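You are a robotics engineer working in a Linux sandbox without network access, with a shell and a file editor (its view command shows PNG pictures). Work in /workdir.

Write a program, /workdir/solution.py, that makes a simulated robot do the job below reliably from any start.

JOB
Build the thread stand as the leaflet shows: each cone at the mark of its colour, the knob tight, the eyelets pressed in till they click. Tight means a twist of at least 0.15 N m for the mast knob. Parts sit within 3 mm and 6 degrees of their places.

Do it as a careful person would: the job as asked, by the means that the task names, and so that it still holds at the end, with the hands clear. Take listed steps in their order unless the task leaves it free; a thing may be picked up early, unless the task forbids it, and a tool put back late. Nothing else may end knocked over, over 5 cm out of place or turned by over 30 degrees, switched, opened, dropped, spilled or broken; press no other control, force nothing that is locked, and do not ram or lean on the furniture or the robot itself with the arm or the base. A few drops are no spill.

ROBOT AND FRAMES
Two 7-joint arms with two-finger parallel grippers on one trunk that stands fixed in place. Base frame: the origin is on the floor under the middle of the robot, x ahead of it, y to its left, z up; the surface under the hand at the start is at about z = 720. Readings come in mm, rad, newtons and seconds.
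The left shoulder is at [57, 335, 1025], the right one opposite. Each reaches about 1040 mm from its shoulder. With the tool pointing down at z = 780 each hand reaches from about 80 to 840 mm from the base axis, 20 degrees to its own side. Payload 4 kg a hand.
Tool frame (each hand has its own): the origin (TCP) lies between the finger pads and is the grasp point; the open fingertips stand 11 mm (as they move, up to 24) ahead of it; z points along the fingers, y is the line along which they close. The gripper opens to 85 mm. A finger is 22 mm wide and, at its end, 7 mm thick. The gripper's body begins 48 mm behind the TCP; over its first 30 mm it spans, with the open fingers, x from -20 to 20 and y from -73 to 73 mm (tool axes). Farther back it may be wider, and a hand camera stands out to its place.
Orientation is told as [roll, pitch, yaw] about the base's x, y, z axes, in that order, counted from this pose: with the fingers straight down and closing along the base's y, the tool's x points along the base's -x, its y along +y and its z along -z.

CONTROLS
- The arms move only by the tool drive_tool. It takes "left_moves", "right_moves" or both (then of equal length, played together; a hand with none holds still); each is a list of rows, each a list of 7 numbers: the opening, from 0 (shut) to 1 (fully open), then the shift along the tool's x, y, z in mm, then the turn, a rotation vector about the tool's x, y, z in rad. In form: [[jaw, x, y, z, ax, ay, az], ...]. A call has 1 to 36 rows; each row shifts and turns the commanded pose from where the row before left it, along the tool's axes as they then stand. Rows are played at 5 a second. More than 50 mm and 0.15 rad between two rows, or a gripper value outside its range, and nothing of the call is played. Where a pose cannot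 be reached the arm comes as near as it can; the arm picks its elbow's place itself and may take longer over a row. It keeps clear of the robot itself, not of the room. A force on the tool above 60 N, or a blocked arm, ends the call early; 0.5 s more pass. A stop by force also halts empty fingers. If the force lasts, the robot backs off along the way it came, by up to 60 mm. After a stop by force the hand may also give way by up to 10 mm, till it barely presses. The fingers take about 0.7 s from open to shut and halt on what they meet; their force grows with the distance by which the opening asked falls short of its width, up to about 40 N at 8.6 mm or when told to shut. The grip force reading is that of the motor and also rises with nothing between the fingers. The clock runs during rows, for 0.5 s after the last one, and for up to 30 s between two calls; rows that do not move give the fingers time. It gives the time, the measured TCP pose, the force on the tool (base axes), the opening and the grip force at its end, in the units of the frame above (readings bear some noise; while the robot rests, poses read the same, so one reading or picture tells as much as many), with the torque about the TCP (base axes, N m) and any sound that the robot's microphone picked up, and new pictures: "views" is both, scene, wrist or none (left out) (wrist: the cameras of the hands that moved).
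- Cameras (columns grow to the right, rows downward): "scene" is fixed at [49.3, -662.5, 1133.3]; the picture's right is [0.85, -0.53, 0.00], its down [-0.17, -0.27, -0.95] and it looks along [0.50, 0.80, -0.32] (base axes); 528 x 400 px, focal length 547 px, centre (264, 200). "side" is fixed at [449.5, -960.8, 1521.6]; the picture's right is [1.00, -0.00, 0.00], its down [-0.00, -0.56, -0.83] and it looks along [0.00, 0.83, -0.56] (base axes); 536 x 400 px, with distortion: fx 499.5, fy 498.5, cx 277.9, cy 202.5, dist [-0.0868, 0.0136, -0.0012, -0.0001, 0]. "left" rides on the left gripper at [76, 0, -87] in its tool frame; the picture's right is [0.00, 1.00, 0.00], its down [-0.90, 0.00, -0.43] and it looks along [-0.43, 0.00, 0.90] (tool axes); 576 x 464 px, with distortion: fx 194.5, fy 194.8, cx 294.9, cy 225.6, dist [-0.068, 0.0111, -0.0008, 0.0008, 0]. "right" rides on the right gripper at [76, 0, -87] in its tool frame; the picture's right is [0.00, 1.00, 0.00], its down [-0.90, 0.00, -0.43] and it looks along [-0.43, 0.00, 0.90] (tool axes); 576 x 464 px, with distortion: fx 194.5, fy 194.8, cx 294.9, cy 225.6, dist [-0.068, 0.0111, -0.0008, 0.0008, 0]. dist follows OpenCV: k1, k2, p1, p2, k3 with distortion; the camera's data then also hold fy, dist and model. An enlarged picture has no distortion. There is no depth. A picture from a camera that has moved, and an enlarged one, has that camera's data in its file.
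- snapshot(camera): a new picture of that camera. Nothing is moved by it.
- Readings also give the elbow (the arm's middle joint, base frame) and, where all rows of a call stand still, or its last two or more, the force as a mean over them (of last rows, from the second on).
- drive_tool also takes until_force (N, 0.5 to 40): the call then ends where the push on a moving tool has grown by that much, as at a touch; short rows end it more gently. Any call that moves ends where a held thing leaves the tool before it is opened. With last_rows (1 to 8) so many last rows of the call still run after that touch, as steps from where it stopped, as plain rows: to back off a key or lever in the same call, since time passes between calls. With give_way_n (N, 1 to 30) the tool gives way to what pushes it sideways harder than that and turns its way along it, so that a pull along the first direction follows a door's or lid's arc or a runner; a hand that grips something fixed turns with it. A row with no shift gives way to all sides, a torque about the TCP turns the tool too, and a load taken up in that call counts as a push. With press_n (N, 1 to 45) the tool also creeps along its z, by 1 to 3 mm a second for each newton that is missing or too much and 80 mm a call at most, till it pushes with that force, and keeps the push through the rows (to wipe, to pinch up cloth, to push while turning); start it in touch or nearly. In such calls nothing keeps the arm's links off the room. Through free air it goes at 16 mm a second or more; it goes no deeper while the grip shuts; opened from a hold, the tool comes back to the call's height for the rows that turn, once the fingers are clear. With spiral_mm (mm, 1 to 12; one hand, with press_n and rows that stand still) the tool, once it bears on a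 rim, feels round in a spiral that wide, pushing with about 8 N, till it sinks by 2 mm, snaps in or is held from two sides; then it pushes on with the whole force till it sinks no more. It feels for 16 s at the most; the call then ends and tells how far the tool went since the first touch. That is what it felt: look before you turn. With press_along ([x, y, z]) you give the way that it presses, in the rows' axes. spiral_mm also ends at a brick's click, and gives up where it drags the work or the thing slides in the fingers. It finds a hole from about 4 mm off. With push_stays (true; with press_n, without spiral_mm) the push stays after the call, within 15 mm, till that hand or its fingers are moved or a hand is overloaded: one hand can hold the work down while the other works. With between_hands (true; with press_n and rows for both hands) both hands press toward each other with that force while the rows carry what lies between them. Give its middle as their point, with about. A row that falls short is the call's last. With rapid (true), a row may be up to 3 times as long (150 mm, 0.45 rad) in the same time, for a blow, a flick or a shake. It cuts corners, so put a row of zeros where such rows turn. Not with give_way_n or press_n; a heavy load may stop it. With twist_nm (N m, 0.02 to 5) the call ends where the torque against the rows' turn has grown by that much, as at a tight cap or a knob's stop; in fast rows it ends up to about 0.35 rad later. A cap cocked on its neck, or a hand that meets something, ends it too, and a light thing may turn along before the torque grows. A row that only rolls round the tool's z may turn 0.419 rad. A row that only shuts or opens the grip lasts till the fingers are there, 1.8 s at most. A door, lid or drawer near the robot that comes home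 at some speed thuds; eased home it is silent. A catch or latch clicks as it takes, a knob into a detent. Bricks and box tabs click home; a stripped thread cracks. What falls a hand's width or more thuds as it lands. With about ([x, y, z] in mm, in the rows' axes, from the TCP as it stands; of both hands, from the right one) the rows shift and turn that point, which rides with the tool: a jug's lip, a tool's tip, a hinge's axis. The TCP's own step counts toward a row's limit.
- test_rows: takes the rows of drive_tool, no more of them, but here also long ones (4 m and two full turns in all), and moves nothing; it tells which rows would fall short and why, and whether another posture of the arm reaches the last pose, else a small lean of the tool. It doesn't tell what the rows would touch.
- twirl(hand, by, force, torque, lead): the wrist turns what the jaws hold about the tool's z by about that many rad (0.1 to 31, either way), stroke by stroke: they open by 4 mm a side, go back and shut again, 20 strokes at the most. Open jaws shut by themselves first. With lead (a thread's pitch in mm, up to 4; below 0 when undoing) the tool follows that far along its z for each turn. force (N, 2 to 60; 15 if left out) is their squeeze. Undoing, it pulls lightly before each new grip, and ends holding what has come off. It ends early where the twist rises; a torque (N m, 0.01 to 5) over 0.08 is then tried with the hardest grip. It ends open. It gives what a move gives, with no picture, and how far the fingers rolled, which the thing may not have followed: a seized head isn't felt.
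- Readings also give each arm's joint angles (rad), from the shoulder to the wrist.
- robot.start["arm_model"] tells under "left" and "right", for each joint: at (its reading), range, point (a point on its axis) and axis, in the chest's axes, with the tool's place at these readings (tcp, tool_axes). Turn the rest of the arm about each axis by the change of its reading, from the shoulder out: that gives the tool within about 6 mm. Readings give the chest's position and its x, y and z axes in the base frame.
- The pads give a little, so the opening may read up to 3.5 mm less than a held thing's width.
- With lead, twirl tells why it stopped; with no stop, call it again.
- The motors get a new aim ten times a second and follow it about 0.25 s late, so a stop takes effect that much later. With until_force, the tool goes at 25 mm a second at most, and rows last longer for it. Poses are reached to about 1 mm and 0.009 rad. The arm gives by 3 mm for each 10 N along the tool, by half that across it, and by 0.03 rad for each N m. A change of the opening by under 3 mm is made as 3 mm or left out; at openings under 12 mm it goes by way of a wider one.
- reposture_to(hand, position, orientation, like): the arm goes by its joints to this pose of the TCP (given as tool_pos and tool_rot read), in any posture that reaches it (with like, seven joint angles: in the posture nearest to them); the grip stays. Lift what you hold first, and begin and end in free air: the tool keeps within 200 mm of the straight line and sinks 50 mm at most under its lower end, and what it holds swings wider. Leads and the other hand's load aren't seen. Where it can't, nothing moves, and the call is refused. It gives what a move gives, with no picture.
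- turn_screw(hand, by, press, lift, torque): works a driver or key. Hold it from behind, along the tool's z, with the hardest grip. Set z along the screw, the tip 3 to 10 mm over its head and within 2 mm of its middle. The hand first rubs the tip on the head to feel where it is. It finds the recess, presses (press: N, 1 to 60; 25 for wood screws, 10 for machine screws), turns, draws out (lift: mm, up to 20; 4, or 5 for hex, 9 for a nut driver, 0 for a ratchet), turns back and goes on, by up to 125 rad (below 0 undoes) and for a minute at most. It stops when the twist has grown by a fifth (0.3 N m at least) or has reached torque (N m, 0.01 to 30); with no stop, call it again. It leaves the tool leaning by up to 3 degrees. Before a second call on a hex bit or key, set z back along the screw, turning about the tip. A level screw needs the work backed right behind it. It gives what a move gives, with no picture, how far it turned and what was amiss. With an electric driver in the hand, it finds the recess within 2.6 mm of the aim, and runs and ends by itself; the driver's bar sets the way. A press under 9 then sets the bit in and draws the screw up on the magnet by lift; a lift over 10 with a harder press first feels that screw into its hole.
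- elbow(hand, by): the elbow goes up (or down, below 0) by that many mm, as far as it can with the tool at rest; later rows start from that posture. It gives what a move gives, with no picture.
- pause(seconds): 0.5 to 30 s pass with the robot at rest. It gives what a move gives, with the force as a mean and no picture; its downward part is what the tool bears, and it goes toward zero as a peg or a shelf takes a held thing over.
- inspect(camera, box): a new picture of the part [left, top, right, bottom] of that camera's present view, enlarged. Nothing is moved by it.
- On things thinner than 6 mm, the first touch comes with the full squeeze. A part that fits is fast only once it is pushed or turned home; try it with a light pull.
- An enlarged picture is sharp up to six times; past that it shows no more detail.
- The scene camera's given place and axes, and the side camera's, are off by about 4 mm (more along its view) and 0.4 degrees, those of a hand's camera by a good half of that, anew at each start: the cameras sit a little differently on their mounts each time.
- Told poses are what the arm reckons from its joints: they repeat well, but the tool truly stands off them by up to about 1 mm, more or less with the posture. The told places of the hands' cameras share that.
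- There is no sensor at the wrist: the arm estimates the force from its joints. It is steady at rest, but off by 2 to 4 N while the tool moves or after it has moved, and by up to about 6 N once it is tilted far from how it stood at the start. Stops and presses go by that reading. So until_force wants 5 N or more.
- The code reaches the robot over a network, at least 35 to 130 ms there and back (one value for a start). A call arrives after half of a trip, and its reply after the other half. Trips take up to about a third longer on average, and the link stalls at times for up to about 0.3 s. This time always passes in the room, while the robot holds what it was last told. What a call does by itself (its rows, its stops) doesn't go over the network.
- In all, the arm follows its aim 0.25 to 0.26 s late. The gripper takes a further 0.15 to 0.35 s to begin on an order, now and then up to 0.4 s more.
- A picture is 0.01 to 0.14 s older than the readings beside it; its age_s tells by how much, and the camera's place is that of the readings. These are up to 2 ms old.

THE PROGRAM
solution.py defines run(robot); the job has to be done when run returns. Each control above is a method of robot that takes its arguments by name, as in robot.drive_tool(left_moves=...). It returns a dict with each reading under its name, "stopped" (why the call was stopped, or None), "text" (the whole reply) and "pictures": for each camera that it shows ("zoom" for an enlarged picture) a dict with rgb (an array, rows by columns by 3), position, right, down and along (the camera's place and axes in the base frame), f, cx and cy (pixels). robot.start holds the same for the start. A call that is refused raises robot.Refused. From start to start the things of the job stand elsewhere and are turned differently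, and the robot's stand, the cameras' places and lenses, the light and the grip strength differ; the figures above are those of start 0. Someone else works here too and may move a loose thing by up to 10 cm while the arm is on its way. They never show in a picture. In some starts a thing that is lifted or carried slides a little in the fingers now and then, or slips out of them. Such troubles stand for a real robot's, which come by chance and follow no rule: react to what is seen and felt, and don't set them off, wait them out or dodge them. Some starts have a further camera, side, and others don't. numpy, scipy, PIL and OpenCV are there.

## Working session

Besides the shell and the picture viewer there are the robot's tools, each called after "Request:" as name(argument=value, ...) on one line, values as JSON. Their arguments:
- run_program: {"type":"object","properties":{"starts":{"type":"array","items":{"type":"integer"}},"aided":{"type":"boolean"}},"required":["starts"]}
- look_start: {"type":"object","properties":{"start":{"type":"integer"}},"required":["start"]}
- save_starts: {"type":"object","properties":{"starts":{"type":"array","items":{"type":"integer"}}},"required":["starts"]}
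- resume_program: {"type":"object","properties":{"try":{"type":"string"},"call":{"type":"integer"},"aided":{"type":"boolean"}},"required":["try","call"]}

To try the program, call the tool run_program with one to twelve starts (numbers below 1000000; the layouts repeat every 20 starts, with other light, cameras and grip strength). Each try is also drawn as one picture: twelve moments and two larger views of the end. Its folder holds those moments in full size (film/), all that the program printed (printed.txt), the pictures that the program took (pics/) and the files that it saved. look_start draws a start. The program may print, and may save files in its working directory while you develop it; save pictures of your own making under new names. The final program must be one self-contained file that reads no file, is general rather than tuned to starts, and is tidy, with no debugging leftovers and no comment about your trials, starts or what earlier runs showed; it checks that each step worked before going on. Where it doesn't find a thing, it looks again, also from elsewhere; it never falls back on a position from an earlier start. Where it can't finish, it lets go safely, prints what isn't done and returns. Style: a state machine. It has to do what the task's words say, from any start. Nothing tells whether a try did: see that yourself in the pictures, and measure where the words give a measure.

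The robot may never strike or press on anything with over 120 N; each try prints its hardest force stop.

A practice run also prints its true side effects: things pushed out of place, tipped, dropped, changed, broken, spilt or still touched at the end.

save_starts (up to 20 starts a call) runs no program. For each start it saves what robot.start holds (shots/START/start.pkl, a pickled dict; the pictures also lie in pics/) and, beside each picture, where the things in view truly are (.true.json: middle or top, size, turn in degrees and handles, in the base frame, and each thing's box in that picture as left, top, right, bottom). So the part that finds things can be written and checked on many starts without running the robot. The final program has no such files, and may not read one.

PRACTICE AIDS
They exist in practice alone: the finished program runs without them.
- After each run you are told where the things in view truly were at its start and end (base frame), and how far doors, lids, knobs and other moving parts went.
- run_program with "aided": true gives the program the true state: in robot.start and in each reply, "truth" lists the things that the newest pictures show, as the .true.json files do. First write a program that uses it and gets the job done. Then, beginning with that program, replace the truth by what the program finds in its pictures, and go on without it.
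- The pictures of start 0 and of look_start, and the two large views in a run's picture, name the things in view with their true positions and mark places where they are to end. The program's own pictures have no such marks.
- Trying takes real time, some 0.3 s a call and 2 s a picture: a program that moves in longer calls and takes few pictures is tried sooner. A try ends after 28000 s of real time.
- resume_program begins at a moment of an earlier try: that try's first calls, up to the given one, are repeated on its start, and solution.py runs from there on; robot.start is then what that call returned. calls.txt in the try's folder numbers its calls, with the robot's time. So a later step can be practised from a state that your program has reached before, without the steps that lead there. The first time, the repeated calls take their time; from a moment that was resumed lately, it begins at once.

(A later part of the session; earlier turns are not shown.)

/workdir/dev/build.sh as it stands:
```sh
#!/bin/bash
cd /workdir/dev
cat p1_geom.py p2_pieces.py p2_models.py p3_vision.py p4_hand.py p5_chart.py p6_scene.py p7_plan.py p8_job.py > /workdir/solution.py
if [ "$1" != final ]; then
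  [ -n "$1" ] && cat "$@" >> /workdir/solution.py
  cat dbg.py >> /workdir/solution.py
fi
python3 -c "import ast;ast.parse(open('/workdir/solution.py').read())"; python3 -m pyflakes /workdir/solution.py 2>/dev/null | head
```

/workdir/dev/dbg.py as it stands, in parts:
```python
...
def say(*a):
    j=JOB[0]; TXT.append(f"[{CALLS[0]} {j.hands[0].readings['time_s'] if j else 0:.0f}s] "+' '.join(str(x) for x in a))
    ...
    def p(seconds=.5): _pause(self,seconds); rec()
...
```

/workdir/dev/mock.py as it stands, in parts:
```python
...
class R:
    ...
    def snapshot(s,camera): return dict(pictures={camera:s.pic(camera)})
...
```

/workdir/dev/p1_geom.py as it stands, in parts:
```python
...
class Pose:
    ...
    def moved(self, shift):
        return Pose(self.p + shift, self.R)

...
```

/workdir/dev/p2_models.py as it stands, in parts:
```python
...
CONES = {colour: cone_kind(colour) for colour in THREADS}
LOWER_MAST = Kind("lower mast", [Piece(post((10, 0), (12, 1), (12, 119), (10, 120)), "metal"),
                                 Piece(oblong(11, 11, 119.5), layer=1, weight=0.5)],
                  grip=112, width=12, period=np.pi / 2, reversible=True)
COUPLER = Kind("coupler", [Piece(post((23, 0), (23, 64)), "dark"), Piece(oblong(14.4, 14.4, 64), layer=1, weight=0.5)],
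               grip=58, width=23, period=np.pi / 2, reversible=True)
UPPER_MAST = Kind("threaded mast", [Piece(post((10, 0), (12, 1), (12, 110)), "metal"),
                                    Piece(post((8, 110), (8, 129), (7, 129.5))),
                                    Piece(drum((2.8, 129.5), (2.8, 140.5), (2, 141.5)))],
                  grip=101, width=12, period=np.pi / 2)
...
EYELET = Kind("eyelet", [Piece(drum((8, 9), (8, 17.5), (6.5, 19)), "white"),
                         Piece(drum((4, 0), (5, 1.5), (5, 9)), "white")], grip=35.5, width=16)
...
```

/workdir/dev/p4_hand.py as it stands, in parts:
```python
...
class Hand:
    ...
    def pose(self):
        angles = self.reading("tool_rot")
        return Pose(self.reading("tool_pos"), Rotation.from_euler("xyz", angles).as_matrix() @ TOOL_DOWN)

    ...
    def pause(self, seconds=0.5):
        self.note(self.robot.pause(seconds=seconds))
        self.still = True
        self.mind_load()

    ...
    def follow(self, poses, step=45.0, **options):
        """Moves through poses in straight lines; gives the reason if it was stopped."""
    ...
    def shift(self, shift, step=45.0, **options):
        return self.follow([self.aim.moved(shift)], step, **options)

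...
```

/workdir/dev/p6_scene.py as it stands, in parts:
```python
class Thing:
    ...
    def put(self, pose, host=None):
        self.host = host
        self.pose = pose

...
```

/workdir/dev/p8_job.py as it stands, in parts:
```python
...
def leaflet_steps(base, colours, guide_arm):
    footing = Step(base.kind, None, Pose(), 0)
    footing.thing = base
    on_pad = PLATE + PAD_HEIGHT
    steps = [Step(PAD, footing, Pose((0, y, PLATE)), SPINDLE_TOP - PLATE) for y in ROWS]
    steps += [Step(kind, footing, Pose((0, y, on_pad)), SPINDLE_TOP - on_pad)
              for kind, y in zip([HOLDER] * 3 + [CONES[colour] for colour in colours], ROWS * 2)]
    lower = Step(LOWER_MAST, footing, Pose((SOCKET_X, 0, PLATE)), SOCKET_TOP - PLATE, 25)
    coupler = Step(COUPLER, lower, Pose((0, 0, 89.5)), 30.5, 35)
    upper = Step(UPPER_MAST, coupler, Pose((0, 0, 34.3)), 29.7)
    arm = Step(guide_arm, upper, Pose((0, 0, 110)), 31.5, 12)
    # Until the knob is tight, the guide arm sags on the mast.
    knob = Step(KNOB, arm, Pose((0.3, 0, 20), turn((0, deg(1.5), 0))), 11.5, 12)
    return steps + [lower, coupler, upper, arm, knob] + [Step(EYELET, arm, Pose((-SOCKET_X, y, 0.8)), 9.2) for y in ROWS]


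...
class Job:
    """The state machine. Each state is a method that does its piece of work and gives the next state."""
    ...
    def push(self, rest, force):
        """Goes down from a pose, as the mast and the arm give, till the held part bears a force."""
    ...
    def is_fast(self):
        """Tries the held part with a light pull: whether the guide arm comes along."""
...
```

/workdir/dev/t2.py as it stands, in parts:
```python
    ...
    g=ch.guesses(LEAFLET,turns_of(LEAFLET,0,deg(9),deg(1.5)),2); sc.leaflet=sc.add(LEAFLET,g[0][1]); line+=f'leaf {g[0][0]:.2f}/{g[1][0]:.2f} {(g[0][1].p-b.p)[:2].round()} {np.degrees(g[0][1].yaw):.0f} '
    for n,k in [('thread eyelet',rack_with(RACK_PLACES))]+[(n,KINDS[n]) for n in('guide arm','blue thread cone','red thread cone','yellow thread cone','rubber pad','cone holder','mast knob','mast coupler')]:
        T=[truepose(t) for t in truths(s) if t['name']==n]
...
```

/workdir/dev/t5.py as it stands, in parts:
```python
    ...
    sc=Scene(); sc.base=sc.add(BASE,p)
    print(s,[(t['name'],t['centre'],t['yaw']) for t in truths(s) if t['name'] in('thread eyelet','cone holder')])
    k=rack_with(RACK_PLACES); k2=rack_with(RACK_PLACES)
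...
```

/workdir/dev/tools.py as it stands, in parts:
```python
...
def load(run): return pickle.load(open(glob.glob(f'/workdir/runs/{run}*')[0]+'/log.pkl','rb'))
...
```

View /tmp/m.png

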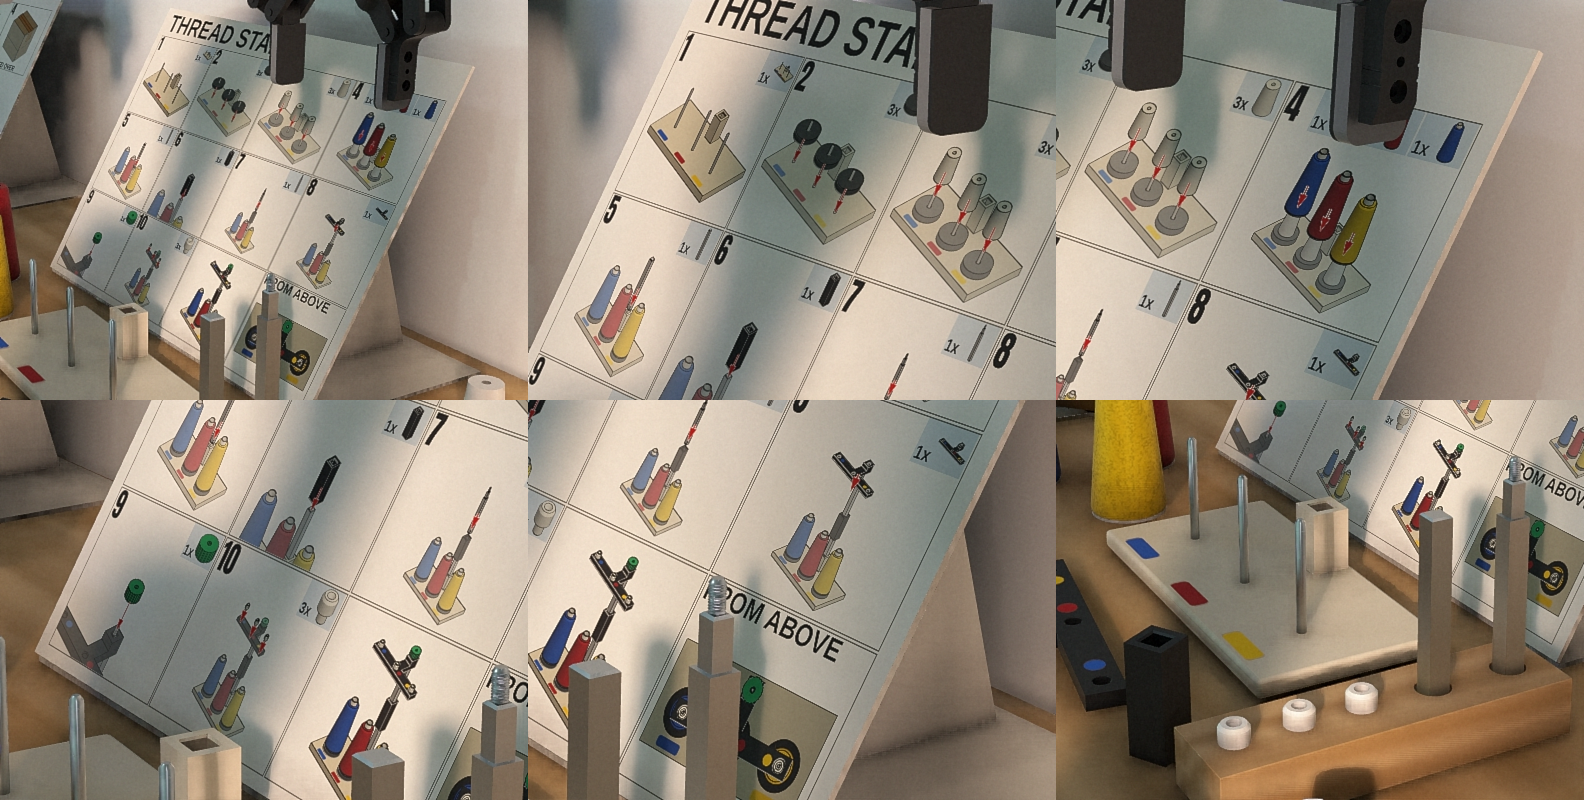

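```bash
cd /workdir/dev; cat > x4.py <<'E'

def _truths(self,names):
    r=self.robot.snapshot(camera=self.move.hand.name); T=r.get('truth') or []
    if isinstance(T,dict): T=T.get('things')
    return ' | '.join(f"{t['name'][:6]} {t['centre']} t{t.get('tilt')} y{t.get('yaw')}" for t in T if t['name'] in names and t['centre'][2]>760)
def _pull(self,label,names,n=5):
    move,hand=self.move,self.move.hand; rest=hand.aim; hand.pause(); F=[round(hand.force[2],1)]; Z=[round(hand.pose.p[2],1)]
    say('  EXP',label,'before',_truths(self,names))
    for k in range(n):
        hand.shift(move.axis*1.5,1.5); hand.pause(); F.append(round(hand.force[2],1)); Z.append(round(hand.pose.p[2],1))
        if F[-1]<F[0]-12 and F[-1]<-8: break
    say('  EXP',label,'F',[float(f) for f in F],'Z',[float(z) for z in Z],_truths(self,names))
    hand.follow([rest],2.0)
_fasten=Job.fasten
def _f(self):
    k=self.step.kind; move=self.move; hand=move.hand
    if k in(LOWER_MAST,COUPLER,UPPER_MAST) or k.name=='guide arm':
        names=('lower mast','mast coupler','threaded mast','guide arm')
        hand.pause(); rest=hand.aim.moved(move.axis*min(max(hand.force[2],0)*.3,3))
        hand.follow([rest]); TAG[0]='press:'+k.name
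        self.push(rest,28); hand.follow([rest],5.0); TAG[0]='exp'
        _pull(self,k.name+' after 28',names,4)
    return _fasten(self)
Job.fasten=_f
def _press(self):
    move,hand=self.move,self.move.hand
    rest=hand.aim.moved(-move.axis*max(move.height,0)); names=('thread eyelet','guide arm')
    n=sum(s.done for s in self.steps if s.kind is EYELET)
    for force in [(0,8,12,16,20,24,30,36),(0,14,22,36),(24,30,36)][n]:
        TAG[0]='press:eyelet'
        if force:
            self.push(rest,force); say('  TEXT',repr(hand.readings['text'][:60]),[k for k in hand.readings if not k.startswith(('left','right'))]); hand.follow([rest],5.0)
        TAG[0]='exp'
        if n<2: _pull(self,f'eyelet after {force}',names)
        fast=self.is_fast(); say('  EXP is_fast',force,fast)
        if fast and force>=22: break
    move.thing.put(move.target,move.host)
    return self.let_go
Job.press=_press
E
./build.sh x4.py
```

```text
(no output)
```

Request:
run_program(starts=[3,10,16,0], aided=true)

```text
start 3: the program ran to its end; ended at 1152 s after 726 calls; force stops 0; side effects: none; picture: runs/016_start3/film.png
truly, at the start (base frame, mm): thread stand base middle [498.0, 72.0, 762.0], turned -90.0 degrees; rubber pad middle [292.0, 322.0, 724.0], turned -120.0 degrees; cone holder middle [499.0, -202.0, 740.0], turned 109.0 degrees; blue thread cone middle [384.0, 227.0, 774.0], turned -109.0 degrees; rubber pad middle [248.0, 120.0, 724.0], turned -38.0 degrees; cone holder middle [565.0, -245.0, 740.0], turned 68.0 degrees; red thread cone middle [646.0, 343.0, 774.0], turned 115.0 degrees; rubber pad middle [280.0, 234.0, 724.0], turned -2.0 degrees; cone holder middle [276.0, -252.0, 740.0], turned -68.0 degrees; yellow thread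 cone middle [498.0, 269.0, 774.0], turned -113.0 degrees; lower mast middle [469.0, -105.0, 787.0], turned -95.0 degrees; mast coupler middle [459.0, -267.0, 752.0], turned -135.0 degrees; threaded mast middle [515.0, -109.0, 798.0], turned -95.0 degrees; guide arm middle [354.0, 75.0, 730.0], turned -98.0 degrees; mast knob middle [639.0, -197.0, 727.0], turned 47.0 degrees; thread eyelet middle [357.0, -95.0, 752.0], turned -95.0 degrees
truly, at the end (base frame, mm): thread stand base middle [498.0, 72.0, 762.0], turned -90.0 degrees; rubber pad middle [486.0, 151.0, 738.0], turned -134.0 degrees; cone holder middle [487.0, 72.0, 763.0], turned -130.0 degrees; blue thread cone middle [486.0, 150.0, 797.0], turned -109.0 degrees; rubber pad middle [488.0, -5.0, 738.0], turned -22.0 degrees; cone holder middle [487.0, -6.0, 763.0], turned 99.0 degrees; red thread cone middle [487.0, 73.0, 797.0], turned 87.0 degrees; rubber pad middle [487.0, 72.0, 738.0], turned -52.0 degrees; yellow thread cone middle [488.0, -6.0, 797.0], turned -143.0 degrees; lower mast middle [590.0, 73.0, 796.0], turned -89.0 degrees; mast coupler middle [524.0, 69.0, 813.0], turned -94.0 degrees; threaded mast middle [515.0, -109.0, 798.0], turned -95.0 degrees; guide arm middle [354.0, 75.0, 730.0], turned -98.0 degrees; mast knob middle [639.0, -197.0, 727.0], turned 47.0 degrees; thread eyelet middle [357.0, -95.0, 752.0], turned -95.0 degrees; thread eyelet middle [392.0, -98.0, 752.0], turned -95.0 degrees
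Not finished, because the left hand did not get to its place. Not in place: coupler, threaded mast, guide arm, knob, eyelet, eyelet, eyelet.
1612s real ['258:carry:red cone:the part left the fingers', '393:check:lower mast:the lower mast is not at its place', '460:check:coupler:the coupler is not at its place', '495:search:coupler:the coupler was not found', '530:search:coupler:the coupler was not found', '569:approach:coupler:the left hand did not get to its p'] 11

start 10: the program ran to its end; ended at 1474 s after 1016 calls; force stops 0; side effects: none; picture: runs/016_start10/film.png
truly, at the start (base frame, mm): thread stand base middle [638.0, 70.0, 762.0], turned -90.0 degrees; rubber pad middle [488.0, 320.0, 724.0], turned -83.0 degrees; cone holder middle [640.0, -248.0, 740.0], turned -65.0 degrees; blue thread cone middle [607.0, 283.0, 774.0], turned -102.0 degrees; rubber pad middle [521.0, 201.0, 724.0], turned -56.0 degrees; cone holder middle [504.0, -236.0, 740.0], turned 133.0 degrees; red thread cone middle [717.0, 326.0, 774.0], turned -86.0 degrees; rubber pad middle [428.0, 191.0, 724.0], turned 108.0 degrees; cone holder middle [426.0, -237.0, 740.0], turned -101.0 degrees; yellow thread cone middle [701.0, 243.0, 774.0], turned -176.0 degrees; lower mast middle [606.0, -139.0, 787.0], turned -101.0 degrees; mast coupler middle [746.0, -285.0, 752.0], turned 39.0 degrees; threaded mast middle [651.0, -147.0, 798.0], turned -101.0 degrees; guide arm middle [503.0, 30.0, 730.0], turned -88.0 degrees; mast knob middle [759.0, -221.0, 727.0], turned -52.0 degrees; thread eyelet middle [496.0, -118.0, 752.0], turned -101.0 degrees
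truly, at the end (base frame, mm): thread stand base middle [638.0, 70.0, 762.0], turned -90.0 degrees; rubber pad middle [627.0, 148.0, 738.0], turned -98.0 degrees; cone holder middle [628.0, 70.0, 763.0], turned -34.0 degrees; blue thread cone middle [628.0, 148.0, 797.0], turned -118.0 degrees; rubber pad middle [627.0, -8.0, 738.0], turned -71.0 degrees; cone holder middle [628.0, 148.0, 763.0], turned 164.0 degrees; red thread cone middle [628.0, 70.0, 797.0], turned -117.0 degrees; rubber pad middle [627.0, 70.0, 738.0], turned 108.0 degrees; cone holder middle [627.0, -8.0, 763.0], turned -86.0 degrees; yellow thread cone middle [628.0, -8.0, 797.0], turned 155.0 degrees; lower mast middle [681.0, 70.0, 794.0], turned -90.0 degrees; mast coupler middle [680.0, 69.0, 856.0], turned 90.0 degrees; threaded mast middle [677.0, 69.0, 929.0], turned -90.0 degrees; guide arm middle [648.0, 69.0, 977.0], turned -90.0 degrees; mast knob middle [674.0, 69.0, 995.0], turned -47.0 degrees; thread eyelet middle [621.0, 69.0, 976.0], turned -90.0 degrees
The thread stand is built.
3356s real ['629:run_down:knob:the right hand did not get to its '] 1

start 16: the program ran to its end; ended at 1427 s after 1031 calls; force stops 0; side effects: none; picture: runs/016_start16/film.png
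truly, at the start (base frame, mm): thread stand base middle [461.0, 58.0, 762.0], turned -90.0 degrees; rubber pad middle [333.0, 335.0, 724.0], turned -80.0 degrees; cone holder middle [318.0, -126.0, 740.0], turned -149.0 degrees; blue thread cone middle [440.0, 325.0, 774.0], turned 179.0 degrees; rubber pad middle [367.0, 238.0, 724.0], turned -87.0 degrees; cone holder middle [253.0, -156.0, 740.0], turned 137.0 degrees; red thread cone middle [524.0, 323.0, 774.0], turned -102.0 degrees; rubber pad middle [247.0, 330.0, 724.0], turned -167.0 degrees; cone holder middle [299.0, 229.0, 740.0], turned -53.0 degrees; yellow thread cone middle [441.0, 249.0, 774.0], turned -86.0 degrees; lower mast middle [498.0, -150.0, 787.0], turned -91.0 degrees; mast coupler middle [364.0, -282.0, 752.0], turned -162.0 degrees; threaded mast middle [544.0, -151.0, 798.0], turned -91.0 degrees; guide arm middle [248.0, 74.0, 730.0], turned 62.0 degrees; mast knob middle [613.0, -179.0, 727.0], turned -35.0 degrees; thread eyelet middle [386.0, -147.0, 752.0], turned -91.0 degrees
truly, at the end (base frame, mm): thread stand base middle [461.0, 58.0, 762.0], turned -90.0 degrees; rubber pad middle [451.0, -20.0, 738.0], turned -126.0 degrees; cone holder middle [451.0, -20.0, 763.0], turned -148.0 degrees; blue thread cone middle [450.0, 137.0, 797.0], turned 149.0 degrees; rubber pad middle [450.0, 58.0, 738.0], turned -103.0 degrees; cone holder middle [449.0, 136.0, 763.0], turned 175.0 degrees; red thread cone middle [450.0, 58.0, 797.0], turned -102.0 degrees; rubber pad middle [449.0, 136.0, 738.0], turned 89.0 degrees; cone holder middle [449.0, 58.0, 763.0], turned -68.0 degrees; yellow thread cone middle [451.0, -21.0, 797.0], turned -131.0 degrees; lower mast middle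 [503.0, 58.0, 794.0], turned 90.0 degrees; mast coupler middle [502.0, 58.0, 856.0], turned -90.0 degrees; threaded mast middle [499.0, 57.0, 929.0], turned 0.0 degrees; guide arm middle [470.0, 57.0, 977.0], turned -90.0 degrees; mast knob middle [496.0, 57.0, 995.0], turned -41.0 degrees; thread eyelet middle [444.0, -22.0, 975.0], turned -89.0 degrees
The thread stand is built.
3167s real ['170:approach:cone holder:the cone holder is not where it wa', '233:approach:cone holder:the cone holder is not where it wa', '236:recover:cone holder:the left hand did not get to its p', '239:recover:cone holder:the left hand did not get to its p', '242:recover:cone holder:the left hand did not get to its p', '259:approach:cone holder:the cone holder is not where it wa'] 6

start 0: the program ran to its end; ended at 1501 s after 1143 calls; force stops 0; side effects: none; picture: runs/016_start0/film.png
truly, at the start (base frame, mm): thread stand base middle [490.0, 108.0, 762.0], turned -95.0 degrees; rubber pad middle [341.0, 389.0, 724.0], turned 94.0 degrees; cone holder middle [356.0, -166.0, 740.0], turned -139.0 degrees; blue thread cone middle [445.0, 383.0, 774.0], turned -111.0 degrees; rubber pad middle [363.0, 288.0, 724.0], turned -96.0 degrees; cone holder middle [252.0, 234.0, 740.0], turned 179.0 degrees; red thread cone middle [535.0, 371.0, 774.0], turned -94.0 degrees; rubber pad middle [255.0, 331.0, 724.0], turned 74.0 degrees; cone holder middle [697.0, -138.0, 740.0], turned -81.0 degrees; yellow thread cone middle [485.0, 288.0, 774.0], turned -107.0 degrees; lower mast middle [476.0, -90.0, 787.0], turned -94.0 degrees; mast coupler middle [355.0, -22.0, 752.0], turned 27.0 degrees; threaded mast middle [522.0, -93.0, 798.0], turned -94.0 degrees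; guide arm middle [344.0, 130.0, 730.0], turned 78.0 degrees; mast knob middle [434.0, -202.0, 727.0], turned 111.0 degrees; thread eyelet middle [365.0, -82.0, 752.0], turned -94.0 degrees
truly, at the end (base frame, mm): thread stand base middle [489.0, 108.0, 762.0], turned -95.0 degrees; rubber pad middle [479.0, 108.0, 738.0], turned 73.0 degrees; cone holder middle [472.0, 31.0, 763.0], turned -129.0 degrees; blue thread cone middle [486.0, 187.0, 797.0], turned -134.0 degrees; rubber pad middle [472.0, 31.0, 738.0], turned -132.0 degrees; cone holder middle [485.0, 187.0, 763.0], turned 53.0 degrees; red thread cone middle [479.0, 109.0, 797.0], turned -124.0 degrees; rubber pad middle [485.0, 187.0, 738.0], turned -21.0 degrees; cone holder middle [479.0, 109.0, 763.0], turned -176.0 degrees; yellow thread cone middle [472.0, 32.0, 797.0], turned -142.0 degrees; lower mast middle [532.0, 104.0, 794.0], turned -95.0 degrees; mast coupler middle [531.0, 105.0, 856.0], turned 85.0 degrees; threaded mast middle [528.0, 105.0, 929.0], turned -95.0 degrees; guide arm middle [499.0, 108.0, 977.0], turned -96.0 degrees; mast knob middle [525.0, 105.0, 995.0], turned 85.0 degrees; thread eyelet middle [472.0, 111.0, 976.0], turned -66.0 degrees
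The thread stand is built.
3548s real ['152:try_again:pad:the pad does not go in', '345:grip:red cone:the part left the fingers', '395:carry:blue cone:the part left the fingers'] 3
```

```bash
cd /workdir; for s in 10 16; do echo == $s; grep -E "EXP|HEARD|TEXT" runs/016_start$s/log.txt | sed 's/thread/th/g; s/\.0,/,/g; s/\.0\]/]/g; s/\.0 / /g' | cut -c1-330; done | head -90
```

```text
== 10
[358 564s]   EXP lower mast after 28 before lower  [681, 70, 806] t0 y-90 | th [651, -147, 798] t0 y-101.0
[367 572s]   EXP lower mast after 28 F [-0.8, -1.1, -1.2, -1.2, -1.4] Z [860.2, 862.3, 863, 864.9, 866.5] lower  [681, 70, 813] t0 y-90 | th [651, -147, 798] t0 y-101.0
[412 637s]   EXP coupler after 28 before lower  [681, 70, 794] t0 y-90 | mast c [682, 70, 856] t1 y90 | th [651, -147, 798] t0 y-101.0
[421 645s]   EXP coupler after 28 F [2.4, -0.4, -2.1, -2.3, -2.1] Z [883, 883.1, 883.8, 885.2, 886.6] lower  [681, 70, 797] t0 y-90 | mast c [681, 70, 860] t1 y90 | th [651, -147, 798] t0 y-101.0
[468 712s]   EXP thed mast after 28 before lower  [681, 70, 794] t1 y-90 | mast c [680, 71, 856] t0 y90 | th [681, 70, 929] t1 y-90.0
[477 720s]   EXP thed mast after 28 F [3.6, 0.5, 0, -0.1, 0.1] Z [961.4, 961.8, 963.5, 964.3, 966.3] lower  [681, 70, 794] t1 y-90 | mast c [680, 70, 861] t0 y90 | th [681, 70, 934] t1 y-90.0
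[524 783s]   EXP guide arm after 28 before lower  [681, 70, 794] t0 y-90 | mast c [681, 70, 856] t0 y90 | th [681, 70, 929] t0 y-90 | guide  [654, 69, 978] t0 y-89.0
[533 791s]   EXP guide arm after 28 F [3.6, 1.4, 0.2, 0, -0.1] Z [995.9, 996, 996.7, 998.6, 999.7] lower  [681, 70, 794] t0 y-90 | mast c [681, 70, 856] t0 y90 | th [681, 69, 929] t0 y-90 | guide  [654, 69, 982] t0 y-89.0
[703 1148s]   EXP eyelet after 0 before guide  [649, 69, 977] t3 y-91.0
[714 1158s]   EXP eyelet after 0 F [1.4, -0.4, -1.2, -1.1, -0.6, -0.2] Z [1002, 1002.4, 1003.9, 1006, 1006.9, 1008.2] guide  [648, 70, 977] t2 y-90.0
[721 1165s]   EXP is_fast 0 False
[723 1167s]   TEXT 'time_s: 1167.0\nleft_tool_pos: [329.8, 420.1, 1061.3]\nleft_to' ['stopped', 'text', 'time_s', 'chest position', 'chest axes', 'truth', 'pictures', 'arm_model', 'stopped in row 27 (right hand)', 'stopped in row 27 (left hand)', 'stopped in row 13 (left hand)', 'stopped in row 5 (right hand)', 'stopped in row 1
[726 1169s]   EXP eyelet after 8 before guide  [649, 69, 977] t3 y-91.0
[737 1179s]   EXP eyelet after 8 F [4.3, 2.7, 1.2, 0.4, 0.4, -0.4] Z [1001.5, 1001.9, 1002.9, 1003.8, 1005.3, 1006.8] guide  [648, 70, 977] t2 y-90.0
[744 1185s]   EXP is_fast 8 False
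[750 1191s]   TEXT 'time_s: 1191.3\nleft_tool_pos: [329.7, 420, 1061.4]\nleft_to' ['stopped', 'text', 'time_s', 'chest position', 'chest axes', 'truth', 'pictures', 'arm_model', 'stopped in row 27 (right hand)', 'stopped in row 27 (left hand)', 'stopped in row 13 (left hand)', 'stopped in row 5 (right hand)', 'stopped in row 16 
[753 1193s]   EXP eyelet after 12 before guide  [649, 69, 977] t3 y-91.0
[764 1203s]   EXP eyelet after 12 F [3.3, 2.7, 0.8, 0.1, -0.5, -0.2] Z [1001.6, 1002, 1002.5, 1004.6, 1005.6, 1007.3] guide  [648, 70, 977] t2 y-90.0
[771 1210s]   EXP is_fast 12 False
[777 1216s]   TEXT 'time_s: 1216.1\nleft_tool_pos: [329.6, 420, 1061.4]\nleft_to' ['stopped', 'text', 'time_s', 'chest position', 'chest axes', 'truth', 'pictures', 'arm_model', 'stopped in row 27 (right hand)', 'stopped in row 27 (left hand)', 'stopped in row 13 (left hand)', 'stopped in row 5 (right hand)', 'stopped in row 16 
[780 1218s]   EXP eyelet after 16 before guide  [649, 69, 977] t3 y-91.0
[791 1228s]   EXP eyelet after 16 F [2.3, 1.5, -0.2, -1.5, -1.6, -1.7] Z [1000.6, 1001.5, 1002.4, 1003.4, 1004.9, 1006.3] guide  [648, 70, 980] t2 y-90.0
[798 1235s]   EXP is_fast 16 True
[806 1243s]   TEXT 'time_s: 1243.1\nleft_tool_pos: [329.6, 419.9, 1061.5]\nleft_to' ['stopped', 'text', 'time_s', 'chest position', 'chest axes', 'truth', 'pictures', 'arm_model', 'stopped in row 27 (right hand)', 'stopped in row 27 (left hand)', 'stopped in row 13 (left hand)', 'stopped in row 5 (right hand)', 'stopped in row 1
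[809 1246s]   EXP eyelet after 20 before guide  [650, 69, 977] t3 y-91.0
[820 1256s]   EXP eyelet after 20 F [3, 1, -1.2, -1.6, -1.3, -1.5] Z [1000.6, 1000.8, 1001.7, 1003.3, 1005.4, 1006.8] guide  [649, 70, 983] t2 y-91.0
[827 1263s]   EXP is_fast 20 False
[833 1270s]   TEXT 'time_s: 1269.6\nleft_tool_pos: [329.3, 419.8, 1061.6]\nleft_to' ['stopped', 'text', 'time_s', 'chest position', 'chest axes', 'truth', 'pictures', 'arm_model', 'stopped in row 27 (right hand)', 'stopped in row 27 (left hand)', 'stopped in row 13 (left hand)', 'stopped in row 5 (right hand)', 'stopped in row 1
[836 1272s]   EXP eyelet after 24 before guide  [650, 69, 977] t3 y-91.0
[847 1282s]   EXP eyelet after 24 F [1.2, -0.6, -1.7, -1.4, -1.9, -1.7] Z [1000.3, 1000.9, 1002.2, 1004, 1005.3, 1006.6] guide  [650, 69, 983] t2 y-91.0
[854 1289s]   EXP is_fast 24 True
[885 1334s]   EXP eyelet after 0 before guide  [647, 69, 976] t3 y-91 | th [621, 69, 977] t2 y-90.0
[896 1344s]   EXP eyelet after 0 F [4.7, 3.2, 2.1, 1.8, 1.3, 1.3] Z [1003, 1003.2, 1004.7, 1006.7, 1007.7, 1009.6] guide  [648, 69, 977] t3 y-91 | th [621, 70, 984] t2 y-90.0
[903 1350s]   EXP is_fast 0 False
[907 1354s]   TEXT 'time_s: 1354.5\nleft_tool_pos: [619.1, 67.9, 1001.3]\nleft_too' ['stopped', 'text', 'time_s', 'chest position', 'chest axes', 'truth', 'pictures', 'arm_model', 'stopped in row 27 (right hand)', 'stopped in row 27 (left hand)', 'stopped in row 13 (left hand)', 'stopped in row 5 (right hand)', 'stopped in row 1
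[910 1357s]   EXP eyelet after 14 before guide  [647, 69, 976] t3 y-90 | th [621, 69, 977] t2 y-90.0
[921 1366s]   EXP eyelet after 14 F [4.2, 3.3, 1.1, 0.4, 0.5, 0.7] Z [1002.5, 1002.6, 1003, 1004.7, 1006, 1007.6] guide  [648, 69, 977] t3 y-90 | th [620, 70, 982] t2 y-90.0
[928 1373s]   EXP is_fast 14 False
[934 1379s]   TEXT 'time_s: 1379.3\nleft_tool_pos: [618.7, 67.4, 1000.2]\nleft_too' ['stopped', 'text', 'time_s', 'chest position', 'chest axes', 'truth', 'pictures', 'arm_model', 'stopped in row 27 (right hand)', 'stopped in row 27 (left hand)', 'stopped in row 13 (left hand)', 'stopped in row 5 (right hand)', 'stopped in row 1
[937 1382s]   EXP eyelet after 22 before guide  [648, 69, 976] t3 y-90 | th [621, 69, 976] t3 y-90.0
[948 1391s]   EXP eyelet after 22 F [4.8, 1.6, -0.5, 0, -0.3, -1.1] Z [1001.7, 1002, 1002.5, 1004.3, 1005.9, 1007.5] guide  [648, 69, 982] t3 y-91 | th [621, 69, 982] t3 y-90.0
[955 1398s]   EXP is_fast 22 True
[993 1444s]   TEXT 'time_s: 1444.0\nleft_tool_pos: [620.4, 152.9, 995.5]\nleft_too' ['stopped', 'text', 'time_s', 'chest position', 'chest axes', 'truth', 'pictures', 'arm_model', 'stopped in row 27 (right hand)', 'stopped in row 27 (left hand)', 'stopped in row 13 (left hand)', 'stopped in row 5 (right hand)', 'stopped in row 1
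[1000 1451s]   EXP is_fast 24 True
== 16
[445 704s]   EXP lower mast after 28 before lower  [504, 58, 794] t1 y91 | th [544, -151, 798] t0 y-91.0
[454 712s]   EXP lower mast after 28 F [4.5, 1.9, 0.2, 0.9, -0.5] Z [846.4, 846.4, 848.4, 850.2, 851] lower  [504, 58, 799] t1 y91 | th [544, -151, 798] t0 y-91.0
[490 759s]   EXP coupler after 28 before lower  [503, 58, 794] t1 y91 | mast c [503, 59, 856] t1 y-89 | th [544, -151, 798] t0 y-91.0
[499 766s]   EXP coupler after 28 F [2.7, 0, -0.5, -1.5, 0] Z [882.7, 882.7, 884.2, 885.9, 887.6] lower  [503, 58, 794] t1 y90 | mast c [503, 59, 861] t1 y-89 | th [544, -151, 798] t0 y-91.0
[545 824s]   EXP thed mast after 28 before lower  [504, 58, 794] t0 y90 | mast c [504, 58, 856] t1 y-89 | th [506, 58, 929] t1 y1.0
[554 831s]   EXP thed mast after 28 F [3.6, 2.4, -0.7, -0.2, 0.7] Z [958.6, 958.6, 959.5, 960.7, 962.6] lower  [504, 58, 794] t0 y90 | mast c [504, 58, 856] t0 y-89 | th [505, 58, 932] t1 y1.0
[598 895s]   EXP guide arm after 28 before lower  [504, 58, 794] t0 y90 | mast c [504, 58, 856] t0 y-89 | th [505, 58, 929] t0 y1 | guide  [478, 57, 978] t0 y-89.0
[607 903s]   EXP guide arm after 28 F [3.5, 0.3, -0.3, -0.2, -1.2] Z [993.8, 993.9, 995, 996.3, 997.2] lower  [504, 58, 794] t0 y90 | mast c [504, 58, 856] t0 y-89 | th [505, 58, 929] t0 y1 | guide  [478, 57, 981] t0 y-89.0
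[732 1124s]   EXP eyelet after 0 before guide  [472, 54, 977] t3 y-89 | th [446, -24, 975] t3 y-89.0
[743 1134s]   EXP eyelet after 0 F [0.1, -1.2, -1.7, -0.8, -0.1, 0.7] Z [1001.6, 1002.4, 1003.4, 1005.1, 1006.2, 1008] guide  [472, 55, 977] t2 y-89 | th [446, -24, 982] t3 y-89.0
[750 1141s]   EXP is_fast 0 False
[752 1143s]   TEXT 'time_s: 1142.8\nleft_tool_pos: [331, 420.1, 1060.4]\nleft_to' ['stopped', 'text', 'time_s', 'chest position', 'chest axes', 'truth', 'pictures', 'arm_model', 'stopped in row 27 (right hand)', 'stopped in row 28 (left hand)', 'stopped in row 27 (left hand)', 'stopped in row 3 (right hand)', 'stopped in row 8 (
[755 1144s]   EXP eyelet after 8 before guide  [472, 54, 977] t3 y-89 | th [446, -24, 974] t3 y-89.0
[766 1154s]   EXP eyelet after 8 F [4.1, 2.6, 0.5, -0.7, -0.2, 0.8] Z [1000.5, 1000.9, 1002, 1003.9, 1004.9, 1006.8] guide  [471, 55, 977] t2 y-89 | th [446, -24, 981] t3 y-89.0
[773 1160s]   EXP is_fast 8 False
[775 1162s]   TEXT 'time_s: 1162.3\nleft_tool_pos: [330.9, 420, 1060.5]\nleft_to' ['stopped', 'text', 'time_s', 'chest position', 'chest axes', 'truth', 'pictures', 'arm_model', 'stopped in row 27 (right hand)', 'stopped in row 28 (left hand)', 'stopped in row 27 (left hand)', 'stopped in row 3 (right hand)', 'stopped in row 8 (
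[778 1164s]   EXP eyelet after 12 before guide  [472, 54, 977] t3 y-89 | th [446, -24, 974] t3 y-89.0
[789 1174s]   EXP eyelet after 12 F [4.8, 3.3, -0.4, -0.9, 0.6, 1.3] Z [1000.3, 1000.9, 1002, 1003, 1004.6, 1005.9] guide  [472, 55, 977] t2 y-89 | th [446, -24, 980] t3 y-89.0
[796 1181s]   EXP is_fast 12 False
[800 1185s]   TEXT 'time_s: 1185.0\nleft_tool_pos: [330.8, 420, 1060.5]\nleft_to' ['stopped', 'text', 'time_s', 'chest position', 'chest axes', 'truth', 'pictures', 'arm_model', 'stopped in row 27 (right hand)', 'stopped in row 28 (left hand)', 'stopped in row 27 (left hand)', 'stopped in row 3 (right hand)', 'stopped in row 8 (
[803 1187s]   EXP eyelet after 16 before guide  [472, 54, 977] t3 y-89 | th [446, -24, 973] t3 y-89.0
[814 1197s]   EXP eyelet after 16 F [2.3, 0.9, 0.1, -0.1, -0.2, -2.4] Z [999.4, 1000.1, 1001.1, 1002.3, 1004.1, 1005.2] guide  [472, 54, 981] t2 y-89 | th [446, -24, 979] t3 y-89.0
[821 1204s]   EXP is_fast 16 True
[827 1209s]   TEXT 'time_s: 1209.3\nleft_tool_pos: [330.7, 419.9, 1060.6]\nleft_to' ['stopped', 'text', 'time_s', 'chest position', 'chest axes', 'truth', 'pictures', 'arm_model', 'stopped in row 27 (right hand)', 'stopped in row 28 (left hand)', 'stopped in row 27 (left hand)', 'stopped in row 3 (right hand)', 'stopped in row 8
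[830 1212s]   EXP eyelet after 20 before guide  [472, 54, 977] t3 y-90 | th [446, -24, 973] t4 y-89.0
[841 1222s]   EXP eyelet after 20 F [3.3, 0.6, -2.3, -0.6, -0.3, -0.5] Z [998.8, 999.5, 1000.3, 1002.1, 1003.9, 1004.4] guide  [473, 54, 981] t3 y-90 | th [446, -24, 978] t4 y-89.0
[848 1228s]   EXP is_fast 20 True
[852 1232s]   TEXT 'time_s: 1232.4\nleft_tool_pos: [330.6, 419.9, 1060.7]\nleft_to' ['stopped', 'text', 'time_s', 'chest position', 'chest axes', 'truth', 'pictures', 'arm_model', 'stopped in row 27 (right hand)', 'stopped in row 28 (left hand)', 'stopped in row 27 (left hand)', 'stopped in row 3 (right hand)', 'stopped in row 8
[855 1234s]   EXP eyelet after 24 before guide  [473, 54, 977] t3 y-90 | th [446, -24, 973] t4 y-89.0
[866 1244s]   EXP eyelet after 24 F [3.9, 1.7, 1.3, -1.1, -0.3, -0.7] Z [998.9, 999.2, 1000, 1001, 1002.8, 1003.6] guide  [473, 54, 981] t3 y-90 | th [446, -24, 978] t4 y-89.0
[873 1251s]   EXP is_fast 24 True
[903 1287s]   EXP eyelet after 0 before guide  [470, 55, 976] t3 y-90 | th [443, -23, 974] t3 y-89.0
[914 1297s]   EXP eyelet after 0 F [2.4, 1, 1.8, 1, 0.8, 0.2] Z [1003, 1003.3, 1005.1, 1006.2, 1007.4, 1008.6] guide  [471, 55, 977] t3 y-90 | th [444, -24, 974] t3 y-89.0
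[921 1303s]   EXP is_fast 0 False
[923 1305s]   TEXT 'time_s: 1305.4\nleft_tool_pos: [330.9, 420.1, 1060.4]\nleft_to' ['stopped', 'text', 'time_s', 'chest position', 'chest axes', 'truth', 'pictures', 'arm_model', 'stopped in row 27 (right hand)', 'stopped in row 28 (left hand)', 'stopped in row 27 (left hand)', 'stopped in row 3 (right hand)', 'stopped in row 8
[926 1307s]   EXP eyelet after 14 before guide  [470, 55, 976] t3 y-90 | th [443, -23, 974] t3 y-89.0
[937 1317s]   EXP eyelet after 14 F [6.3, 5.4, 1.9, 0, -0.7, -0.9] Z [1002.6, 1002.7, 1003.1, 1004.4, 1005.4, 1006.5] guide  [471, 55, 977] t3 y-90 | th [444, -23, 975] t3 y-89.0
[944 1324s]   EXP is_fast 14 False
[948 1328s]   TEXT 'time_s: 1328.4\nleft_tool_pos: [330.7, 420.1, 1060.5]\nleft_to' ['stopped', 'text', 'time_s', 'chest position', 'chest axes', 'truth', 'pictures', 'arm_model', 'stopped in row 27 (right hand)', 'stopped in row 28 (left hand)', 'stopped in row 27 (left hand)', 'stopped in row 3 (right hand)', 'stopped in row 8
[951 1331s]   EXP eyelet after 22 before guide  [470, 55, 976] t3 y-90 | th [443, -23, 974] t3 y-89.0
[962 1341s]   EXP eyelet after 22 F [3.5, 3.3, 0.9, -1.6, -1.6, -1] Z [1001.6, 1002, 1002.2, 1002.8, 1004, 1006] guide  [471, 54, 980] t2 y-90 | th [444, -24, 978] t2 y-89.0
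[969 1347s]   EXP is_fast 22 True
[1007 1392s]   TEXT 'time_s: 1391.8\nleft_tool_pos: [330.6, 420.3, 1060.4]\nleft_to' ['stopped', 'text', 'time_s', 'chest position', 'chest axes', 'truth', 'pictures', 'arm_model', 'stopped in row 27 (right hand)', 'stopped in row 28 (left hand)', 'stopped in row 27 (left hand)', 'stopped in row 3 (right hand)', 'stopped in row 
[1014 1399s]   EXP is_fast 24 True
```

```bash
cd /workdir; grep -h HEARD runs/*/log.txt | sed 's/^\[[^]]*\]//' | sort | uniq -c | sort -rn | head; grep -il -E "click|thud|sound" runs/*/printed.txt runs/*/calls.txt | head; head -5 runs/016_start10/calls.txt | cut -c1-200; awk -v a=770 -v b=856 '{n=substr($1,2)+0} n>=a&&n<=b' runs/016_start10/log.txt | grep -v -E "TEXT" | cut -c1-200
```

```text
      2    HEARD heard: thud
1 0.1 s snapshot
2 0.2 s snapshot
3 2.3 s drive_tool
4 7.2 s reposture_to
5 10.3 s drive_tool
[770 1208s]   fit v[106] sup 0.74 n 247 moved [-0.69  0.46  0.7 ] [-0.1 -0.9  0.5]
[770 1208s]   fit v[106] sup 0.60 n 242 moved [-0.29  0.34 -3.32] [-1.8  0.9  0.3]
[771 1210s]   EXP is_fast 12 False
[773 1212s]   F [-1.4 -4.6  9.7] T [-0.18  0.42  0.05] h -0.7 w 15.6
[775 1214s]   F [-3.2 -6.6 13.2] T [-0.18  0.37  0.03] h -1.6 w 15.6
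[777 1216s]   F [-3.6 -7.  14.9] T [-0.17  0.44  0.1 ] h -2.4 w 15.6
[780 1218s]   EXP eyelet after 16 before guide  [649.0, 69.0, 977.0] t3 y-91.0
[789 1226s]   TRUE guide arm [648.0, 70.0, 980.0] tilt 2 yaw -90.0 [967.0, 992.0]
[790 1227s]   TRUE threaded mast [677.0, 69.0, 932.0] tilt 2 yaw -90.0 [861.0, 1003.0]
[791 1228s]   EXP eyelet after 16 F [2.3, 1.5, -0.2, -1.5, -1.6, -1.7] Z [1000.6, 1001.5, 1002.4, 1003.4, 1004.9, 1006.3] guide  [648.0, 70.0, 980.0] t2 y-90.0
[794 1231s]   fit v[107] sup 0.92 n 241 moved [-0.03  0.82  0.  ] [-0.7 -0.1  0.1]
[797 1233s]   fit v[108] sup 0.52 n 245 moved [-0.07  0.02  1.12] [ 0.2 -0.8  0. ]
[797 1233s]   fit v[108] sup 0.93 n 241 moved [ 0.06  0.02 -1.98] [-1.   0.6 -0. ]
[798 1235s]   EXP is_fast 16 True
[800 1237s]   F [-2.8 -4.4 12. ] T [-0.1   0.34  0.1 ] h -1.3 w 15.6
[802 1239s]   F [-4.8 -6.6 15.8] T [-0.11  0.3   0.07] h -2.3 w 15.2
[804 1241s]   F [-6.1 -8.  18. ] T [-0.22  0.25  0.03] h -3.2 w 15.2
[806 1243s]   F [-6.8 -9.4 20.1] T [-0.21  0.28  0.06] h -3.9 w 15.6
[809 1246s]   EXP eyelet after 20 before guide  [650.0, 69.0, 977.0] t3 y-91.0
[818 1254s]   TRUE threaded mast [678.0, 70.0, 935.0] tilt 2 yaw -91.0 [863.0, 1006.0]
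[818 1254s]   TRUE guide arm [649.0, 70.0, 983.0] tilt 2 yaw -91.0 [970.0, 996.0]
[820 1256s]   EXP eyelet after 20 F [3.0, 1.0, -1.2, -1.6, -1.3, -1.5] Z [1000.6, 1000.8, 1001.7, 1003.3, 1005.4, 1006.8] guide  [649.0, 70.0, 983.0] t2 y-91.0
[823 1259s]   fit v[109] sup 0.72 n 241 moved [2.52 0.89 0.1 ] [ 1.4  2.  -0. ]
[826 1262s]   fit v[110] sup 0.89 n 242 moved [-0.61  0.4   0.97] [ 0.3 -0.6  0.4]
[826 1262s]   fit v[110] sup 0.84 n 241 moved [-0.08  0.06 -0.05] [-0.1 -0.1  0.1]
[827 1263s]   EXP is_fast 20 False
[829 1265s]   F [-4.2 -4.3 12.1] T [-0.49  0.2   0.03] h -1.8 w 15.6
[831 1268s]   F [-6.2 -7.1 18.6] T [-0.45  0.27  0.01] h -3.7 w 15.6
[833 1270s]   F [-7.4 -9.  22.3] T [-0.45  0.26 -0.01] h -4.1 w 15.6
[836 1272s]   EXP eyelet after 24 before guide  [650.0, 69.0, 977.0] t3 y-91.0
[840 1275s]   TRUE mast knob [676.0, 68.0, 997.0] tilt 2 yaw -48.0 [988.0, 1005.0]
[845 1280s]   TRUE mast knob [676.0, 68.0, 1001.0] tilt 2 yaw -48.0 [993.0, 1009.0]
[847 1282s]   EXP eyelet after 24 F [1.2, -0.6, -1.7, -1.4, -1.9, -1.7] Z [1000.3, 1000.9, 1002.2, 1004.0, 1005.3, 1006.6] guide  [650.0, 69.0, 983.0] t2 y-91.0
[848 1282s]   TRUE guide arm [650.0, 68.0, 981.0] tilt 3 yaw -91.0 [967.0, 996.0]
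[850 1285s]   fit v[111] sup 0.84 n 242 moved [-0.3  -0.24  0.  ] [0.5 0.4 0.2]
[853 1287s]   fit v[112] sup 0.74 n 241 moved [-0.37  0.24  0.52] [ 0.1 -0.5  0.3]
[853 1287s]   fit v[112] sup 0.84 n 241 moved [ 0.07 -0.03 -0.43] [-0.6 -0.4 -0.1]
[854 1289s]   EXP is_fast 24 True
[854 1289s] let_go:eyelet w 15.6 F [-0.7 -2.4  4. ] hold [ 0.39  0.03 35.32] inseat [-1.87 -1.84  2.35] yaw -0.5 tilt 3.4
[856 1292s] check:eyelet 
```

```bash
cd /workdir; echo == 0; grep -E "EXP|HEARD" runs/016_start0/log.txt | grep -v before | sed 's/thread/th/g; s/\.0,/,/g; s/\.0\]/]/g; s/\.0 / /g' | cut -c1-260; grep -h TRUE runs/016_start0/log.txt | tail -3 | cut -c1-300; python3 - <<'E'
import json,glob
f=sorted(glob.glob('/workdir/shots/0/pics/*scene.true.json'))[0]
T=json.load(open(f)); T=T['things'] if isinstance(T,dict) else T
for t in T:
    if t['name'] in('thread eyelet','guide arm','mast knob'): print(t)
E
```

```text
== 0
[395 590s]   HEARD heard: thud
[473 698s]   EXP lower mast after 28 F [1.6, 0.2, -1.2, -0.9, -1.6] Z [845.4, 846.2, 847.9, 849.3, 851.2] lower  [532, 104, 800] t0 y-95 | th [522, -93, 798] t0 y-94.0
[520 753s]   EXP coupler after 28 F [1.6, -1.2, -2, -2.1, -2.1] Z [881.6, 881.6, 882.6, 884.1, 885] lower  [532, 104, 794] t0 y-95 | mast c [532, 104, 859] t0 y85 | th [522, -93, 798] t0 y-94.0
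[574 821s]   EXP thed mast after 28 F [3.2, 1.1, 0.4, 0.6, 0.3] Z [958.6, 960.7, 961.8, 963.4, 964.9] lower  [532, 104, 794] t0 y-95 | mast c [532, 105, 856] t0 y84 | th [532, 105, 935] t0 y-96.0
[632 897s]   EXP guide arm after 28 F [1.8, 1.5, -0.8, -1.6, -1.8] Z [993.8, 993.8, 994, 995.1, 996.7] lower  [532, 104, 794] t0 y-95 | mast c [532, 104, 856] t0 y85 | th [532, 104, 929] t0 y-95 | guide  [506, 107, 981] t0 y-96.0
[852 1217s]   EXP eyelet after 0 F [1.8, 1.4, 1.2, 2, 1.1, 0.6] Z [1002.9, 1003.9, 1004.9, 1006.7, 1007.4, 1009] guide  [499, 111, 977] t3 y-96.0
[859 1223s]   EXP is_fast 0 False
[875 1236s]   EXP eyelet after 8 F [5.5, 3.1, 1.6, 0.8, 1.1, 1.7] Z [1001.9, 1002.7, 1003.7, 1005.1, 1007.1, 1008.3] guide  [499, 111, 977] t3 y-96.0
[882 1242s]   EXP is_fast 8 False
[900 1256s]   EXP eyelet after 12 F [4.5, 2.1, 0.2, 1, 1.2, -0.5] Z [1001.6, 1002.5, 1003.8, 1005.3, 1006.5, 1008.7] guide  [499, 111, 977] t3 y-96.0
[907 1263s]   EXP is_fast 12 False
[929 1281s]   EXP eyelet after 16 F [2.8, -0.5, -0.3, -0.9, -0.5, 0] Z [1001.6, 1002.5, 1003.3, 1005, 1006.6, 1008.1] guide  [501, 110, 982] t2 y-98.0
[936 1289s]   EXP is_fast 16 True
[956 1307s]   EXP eyelet after 20 F [4.6, 2.4, 1.4, 1.1, -1, 0] Z [1001.1, 1001.7, 1004.3, 1005.4, 1007, 1008.5] guide  [501, 110, 983] t2 y-98.0
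[963 1315s]   EXP is_fast 20 True
[983 1333s]   EXP eyelet after 24 F [2.5, 1.5, 1.1, 0.4, -0.4, 0.3] Z [1000.9, 1001.9, 1003.5, 1005.2, 1006.9, 1008.5] guide  [501, 110, 983] t2 y-98.0
[990 1342s]   EXP is_fast 24 True
[1031 1386s]   EXP eyelet after 0 F [2, 1.6, 0.1, 1.3, 0.5, 1.6] Z [1003.1, 1004, 1006.1, 1006.9, 1009, 1009.7] guide  [499, 109, 977] t3 y-96 | th [472, 112, 984] t3 y-67.0
[1038 1392s]   EXP is_fast 0 False
[1054 1405s]   EXP eyelet after 14 F [5.5, 3.3, 1.7, 1.2, 1.5, 0.7] Z [1002.7, 1003.1, 1003.9, 1005.7, 1007, 1008.7] guide  [499, 108, 977] t3 y-96 | th [472, 112, 983] t3 y-67.0
[1061 1411s]   EXP is_fast 14 False
[1079 1426s]   EXP eyelet after 22 F [4.9, 1.3, 1.3, 0.6, 0.8, 0.5] Z [1002, 1002.5, 1003.4, 1005, 1006.7, 1008.6] guide  [499, 109, 983] t2 y-96 | th [473, 112, 983] t2 y-67.0
[1086 1432s]   EXP is_fast 22 True
[1127 1479s]   EXP is_fast 24 True
[1115 1466s]   TRUE thread eyelet [473.0, 114.0, 975.0] tilt 4 yaw -66.0 [965.0, 985.0]
[1119 1471s]   TRUE mast knob [525.0, 112.0, 994.0] tilt 5 yaw 85.0 [985.0, 1004.0]
[1124 1475s]   TRUE guide arm [499.0, 108.0, 982.0] tilt 2 yaw -96.0 [970.0, 994.0]
{'name': 'guide arm', 'centre': [344.0, 130.0, 730.0], 'size': [184.0, 78.0, 20.0], 'yaw': 78.0, 'tilt': 0, 'foot_top_z': [720.0, 740.0], 'box': [137, 246, 197, 299]}
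{'name': 'mast knob', 'centre': [434.0, -202.0, 727.0], 'size': [28.0, 27.0, 15.0], 'yaw': 111.0, 'tilt': 0, 'foot_top_z': [720.0, 735.0], 'box': [319, 341, 341, 361]}
{'name': 'thread eyelet', 'centre': [365.0, -82.0, 752.0], 'size': [16.0, 16.0, 19.0], 'yaw': -94.0, 'tilt': 0, 'foot_top_z': [743.0, 762.0], 'box': [229, 301, 241, 313]}
```

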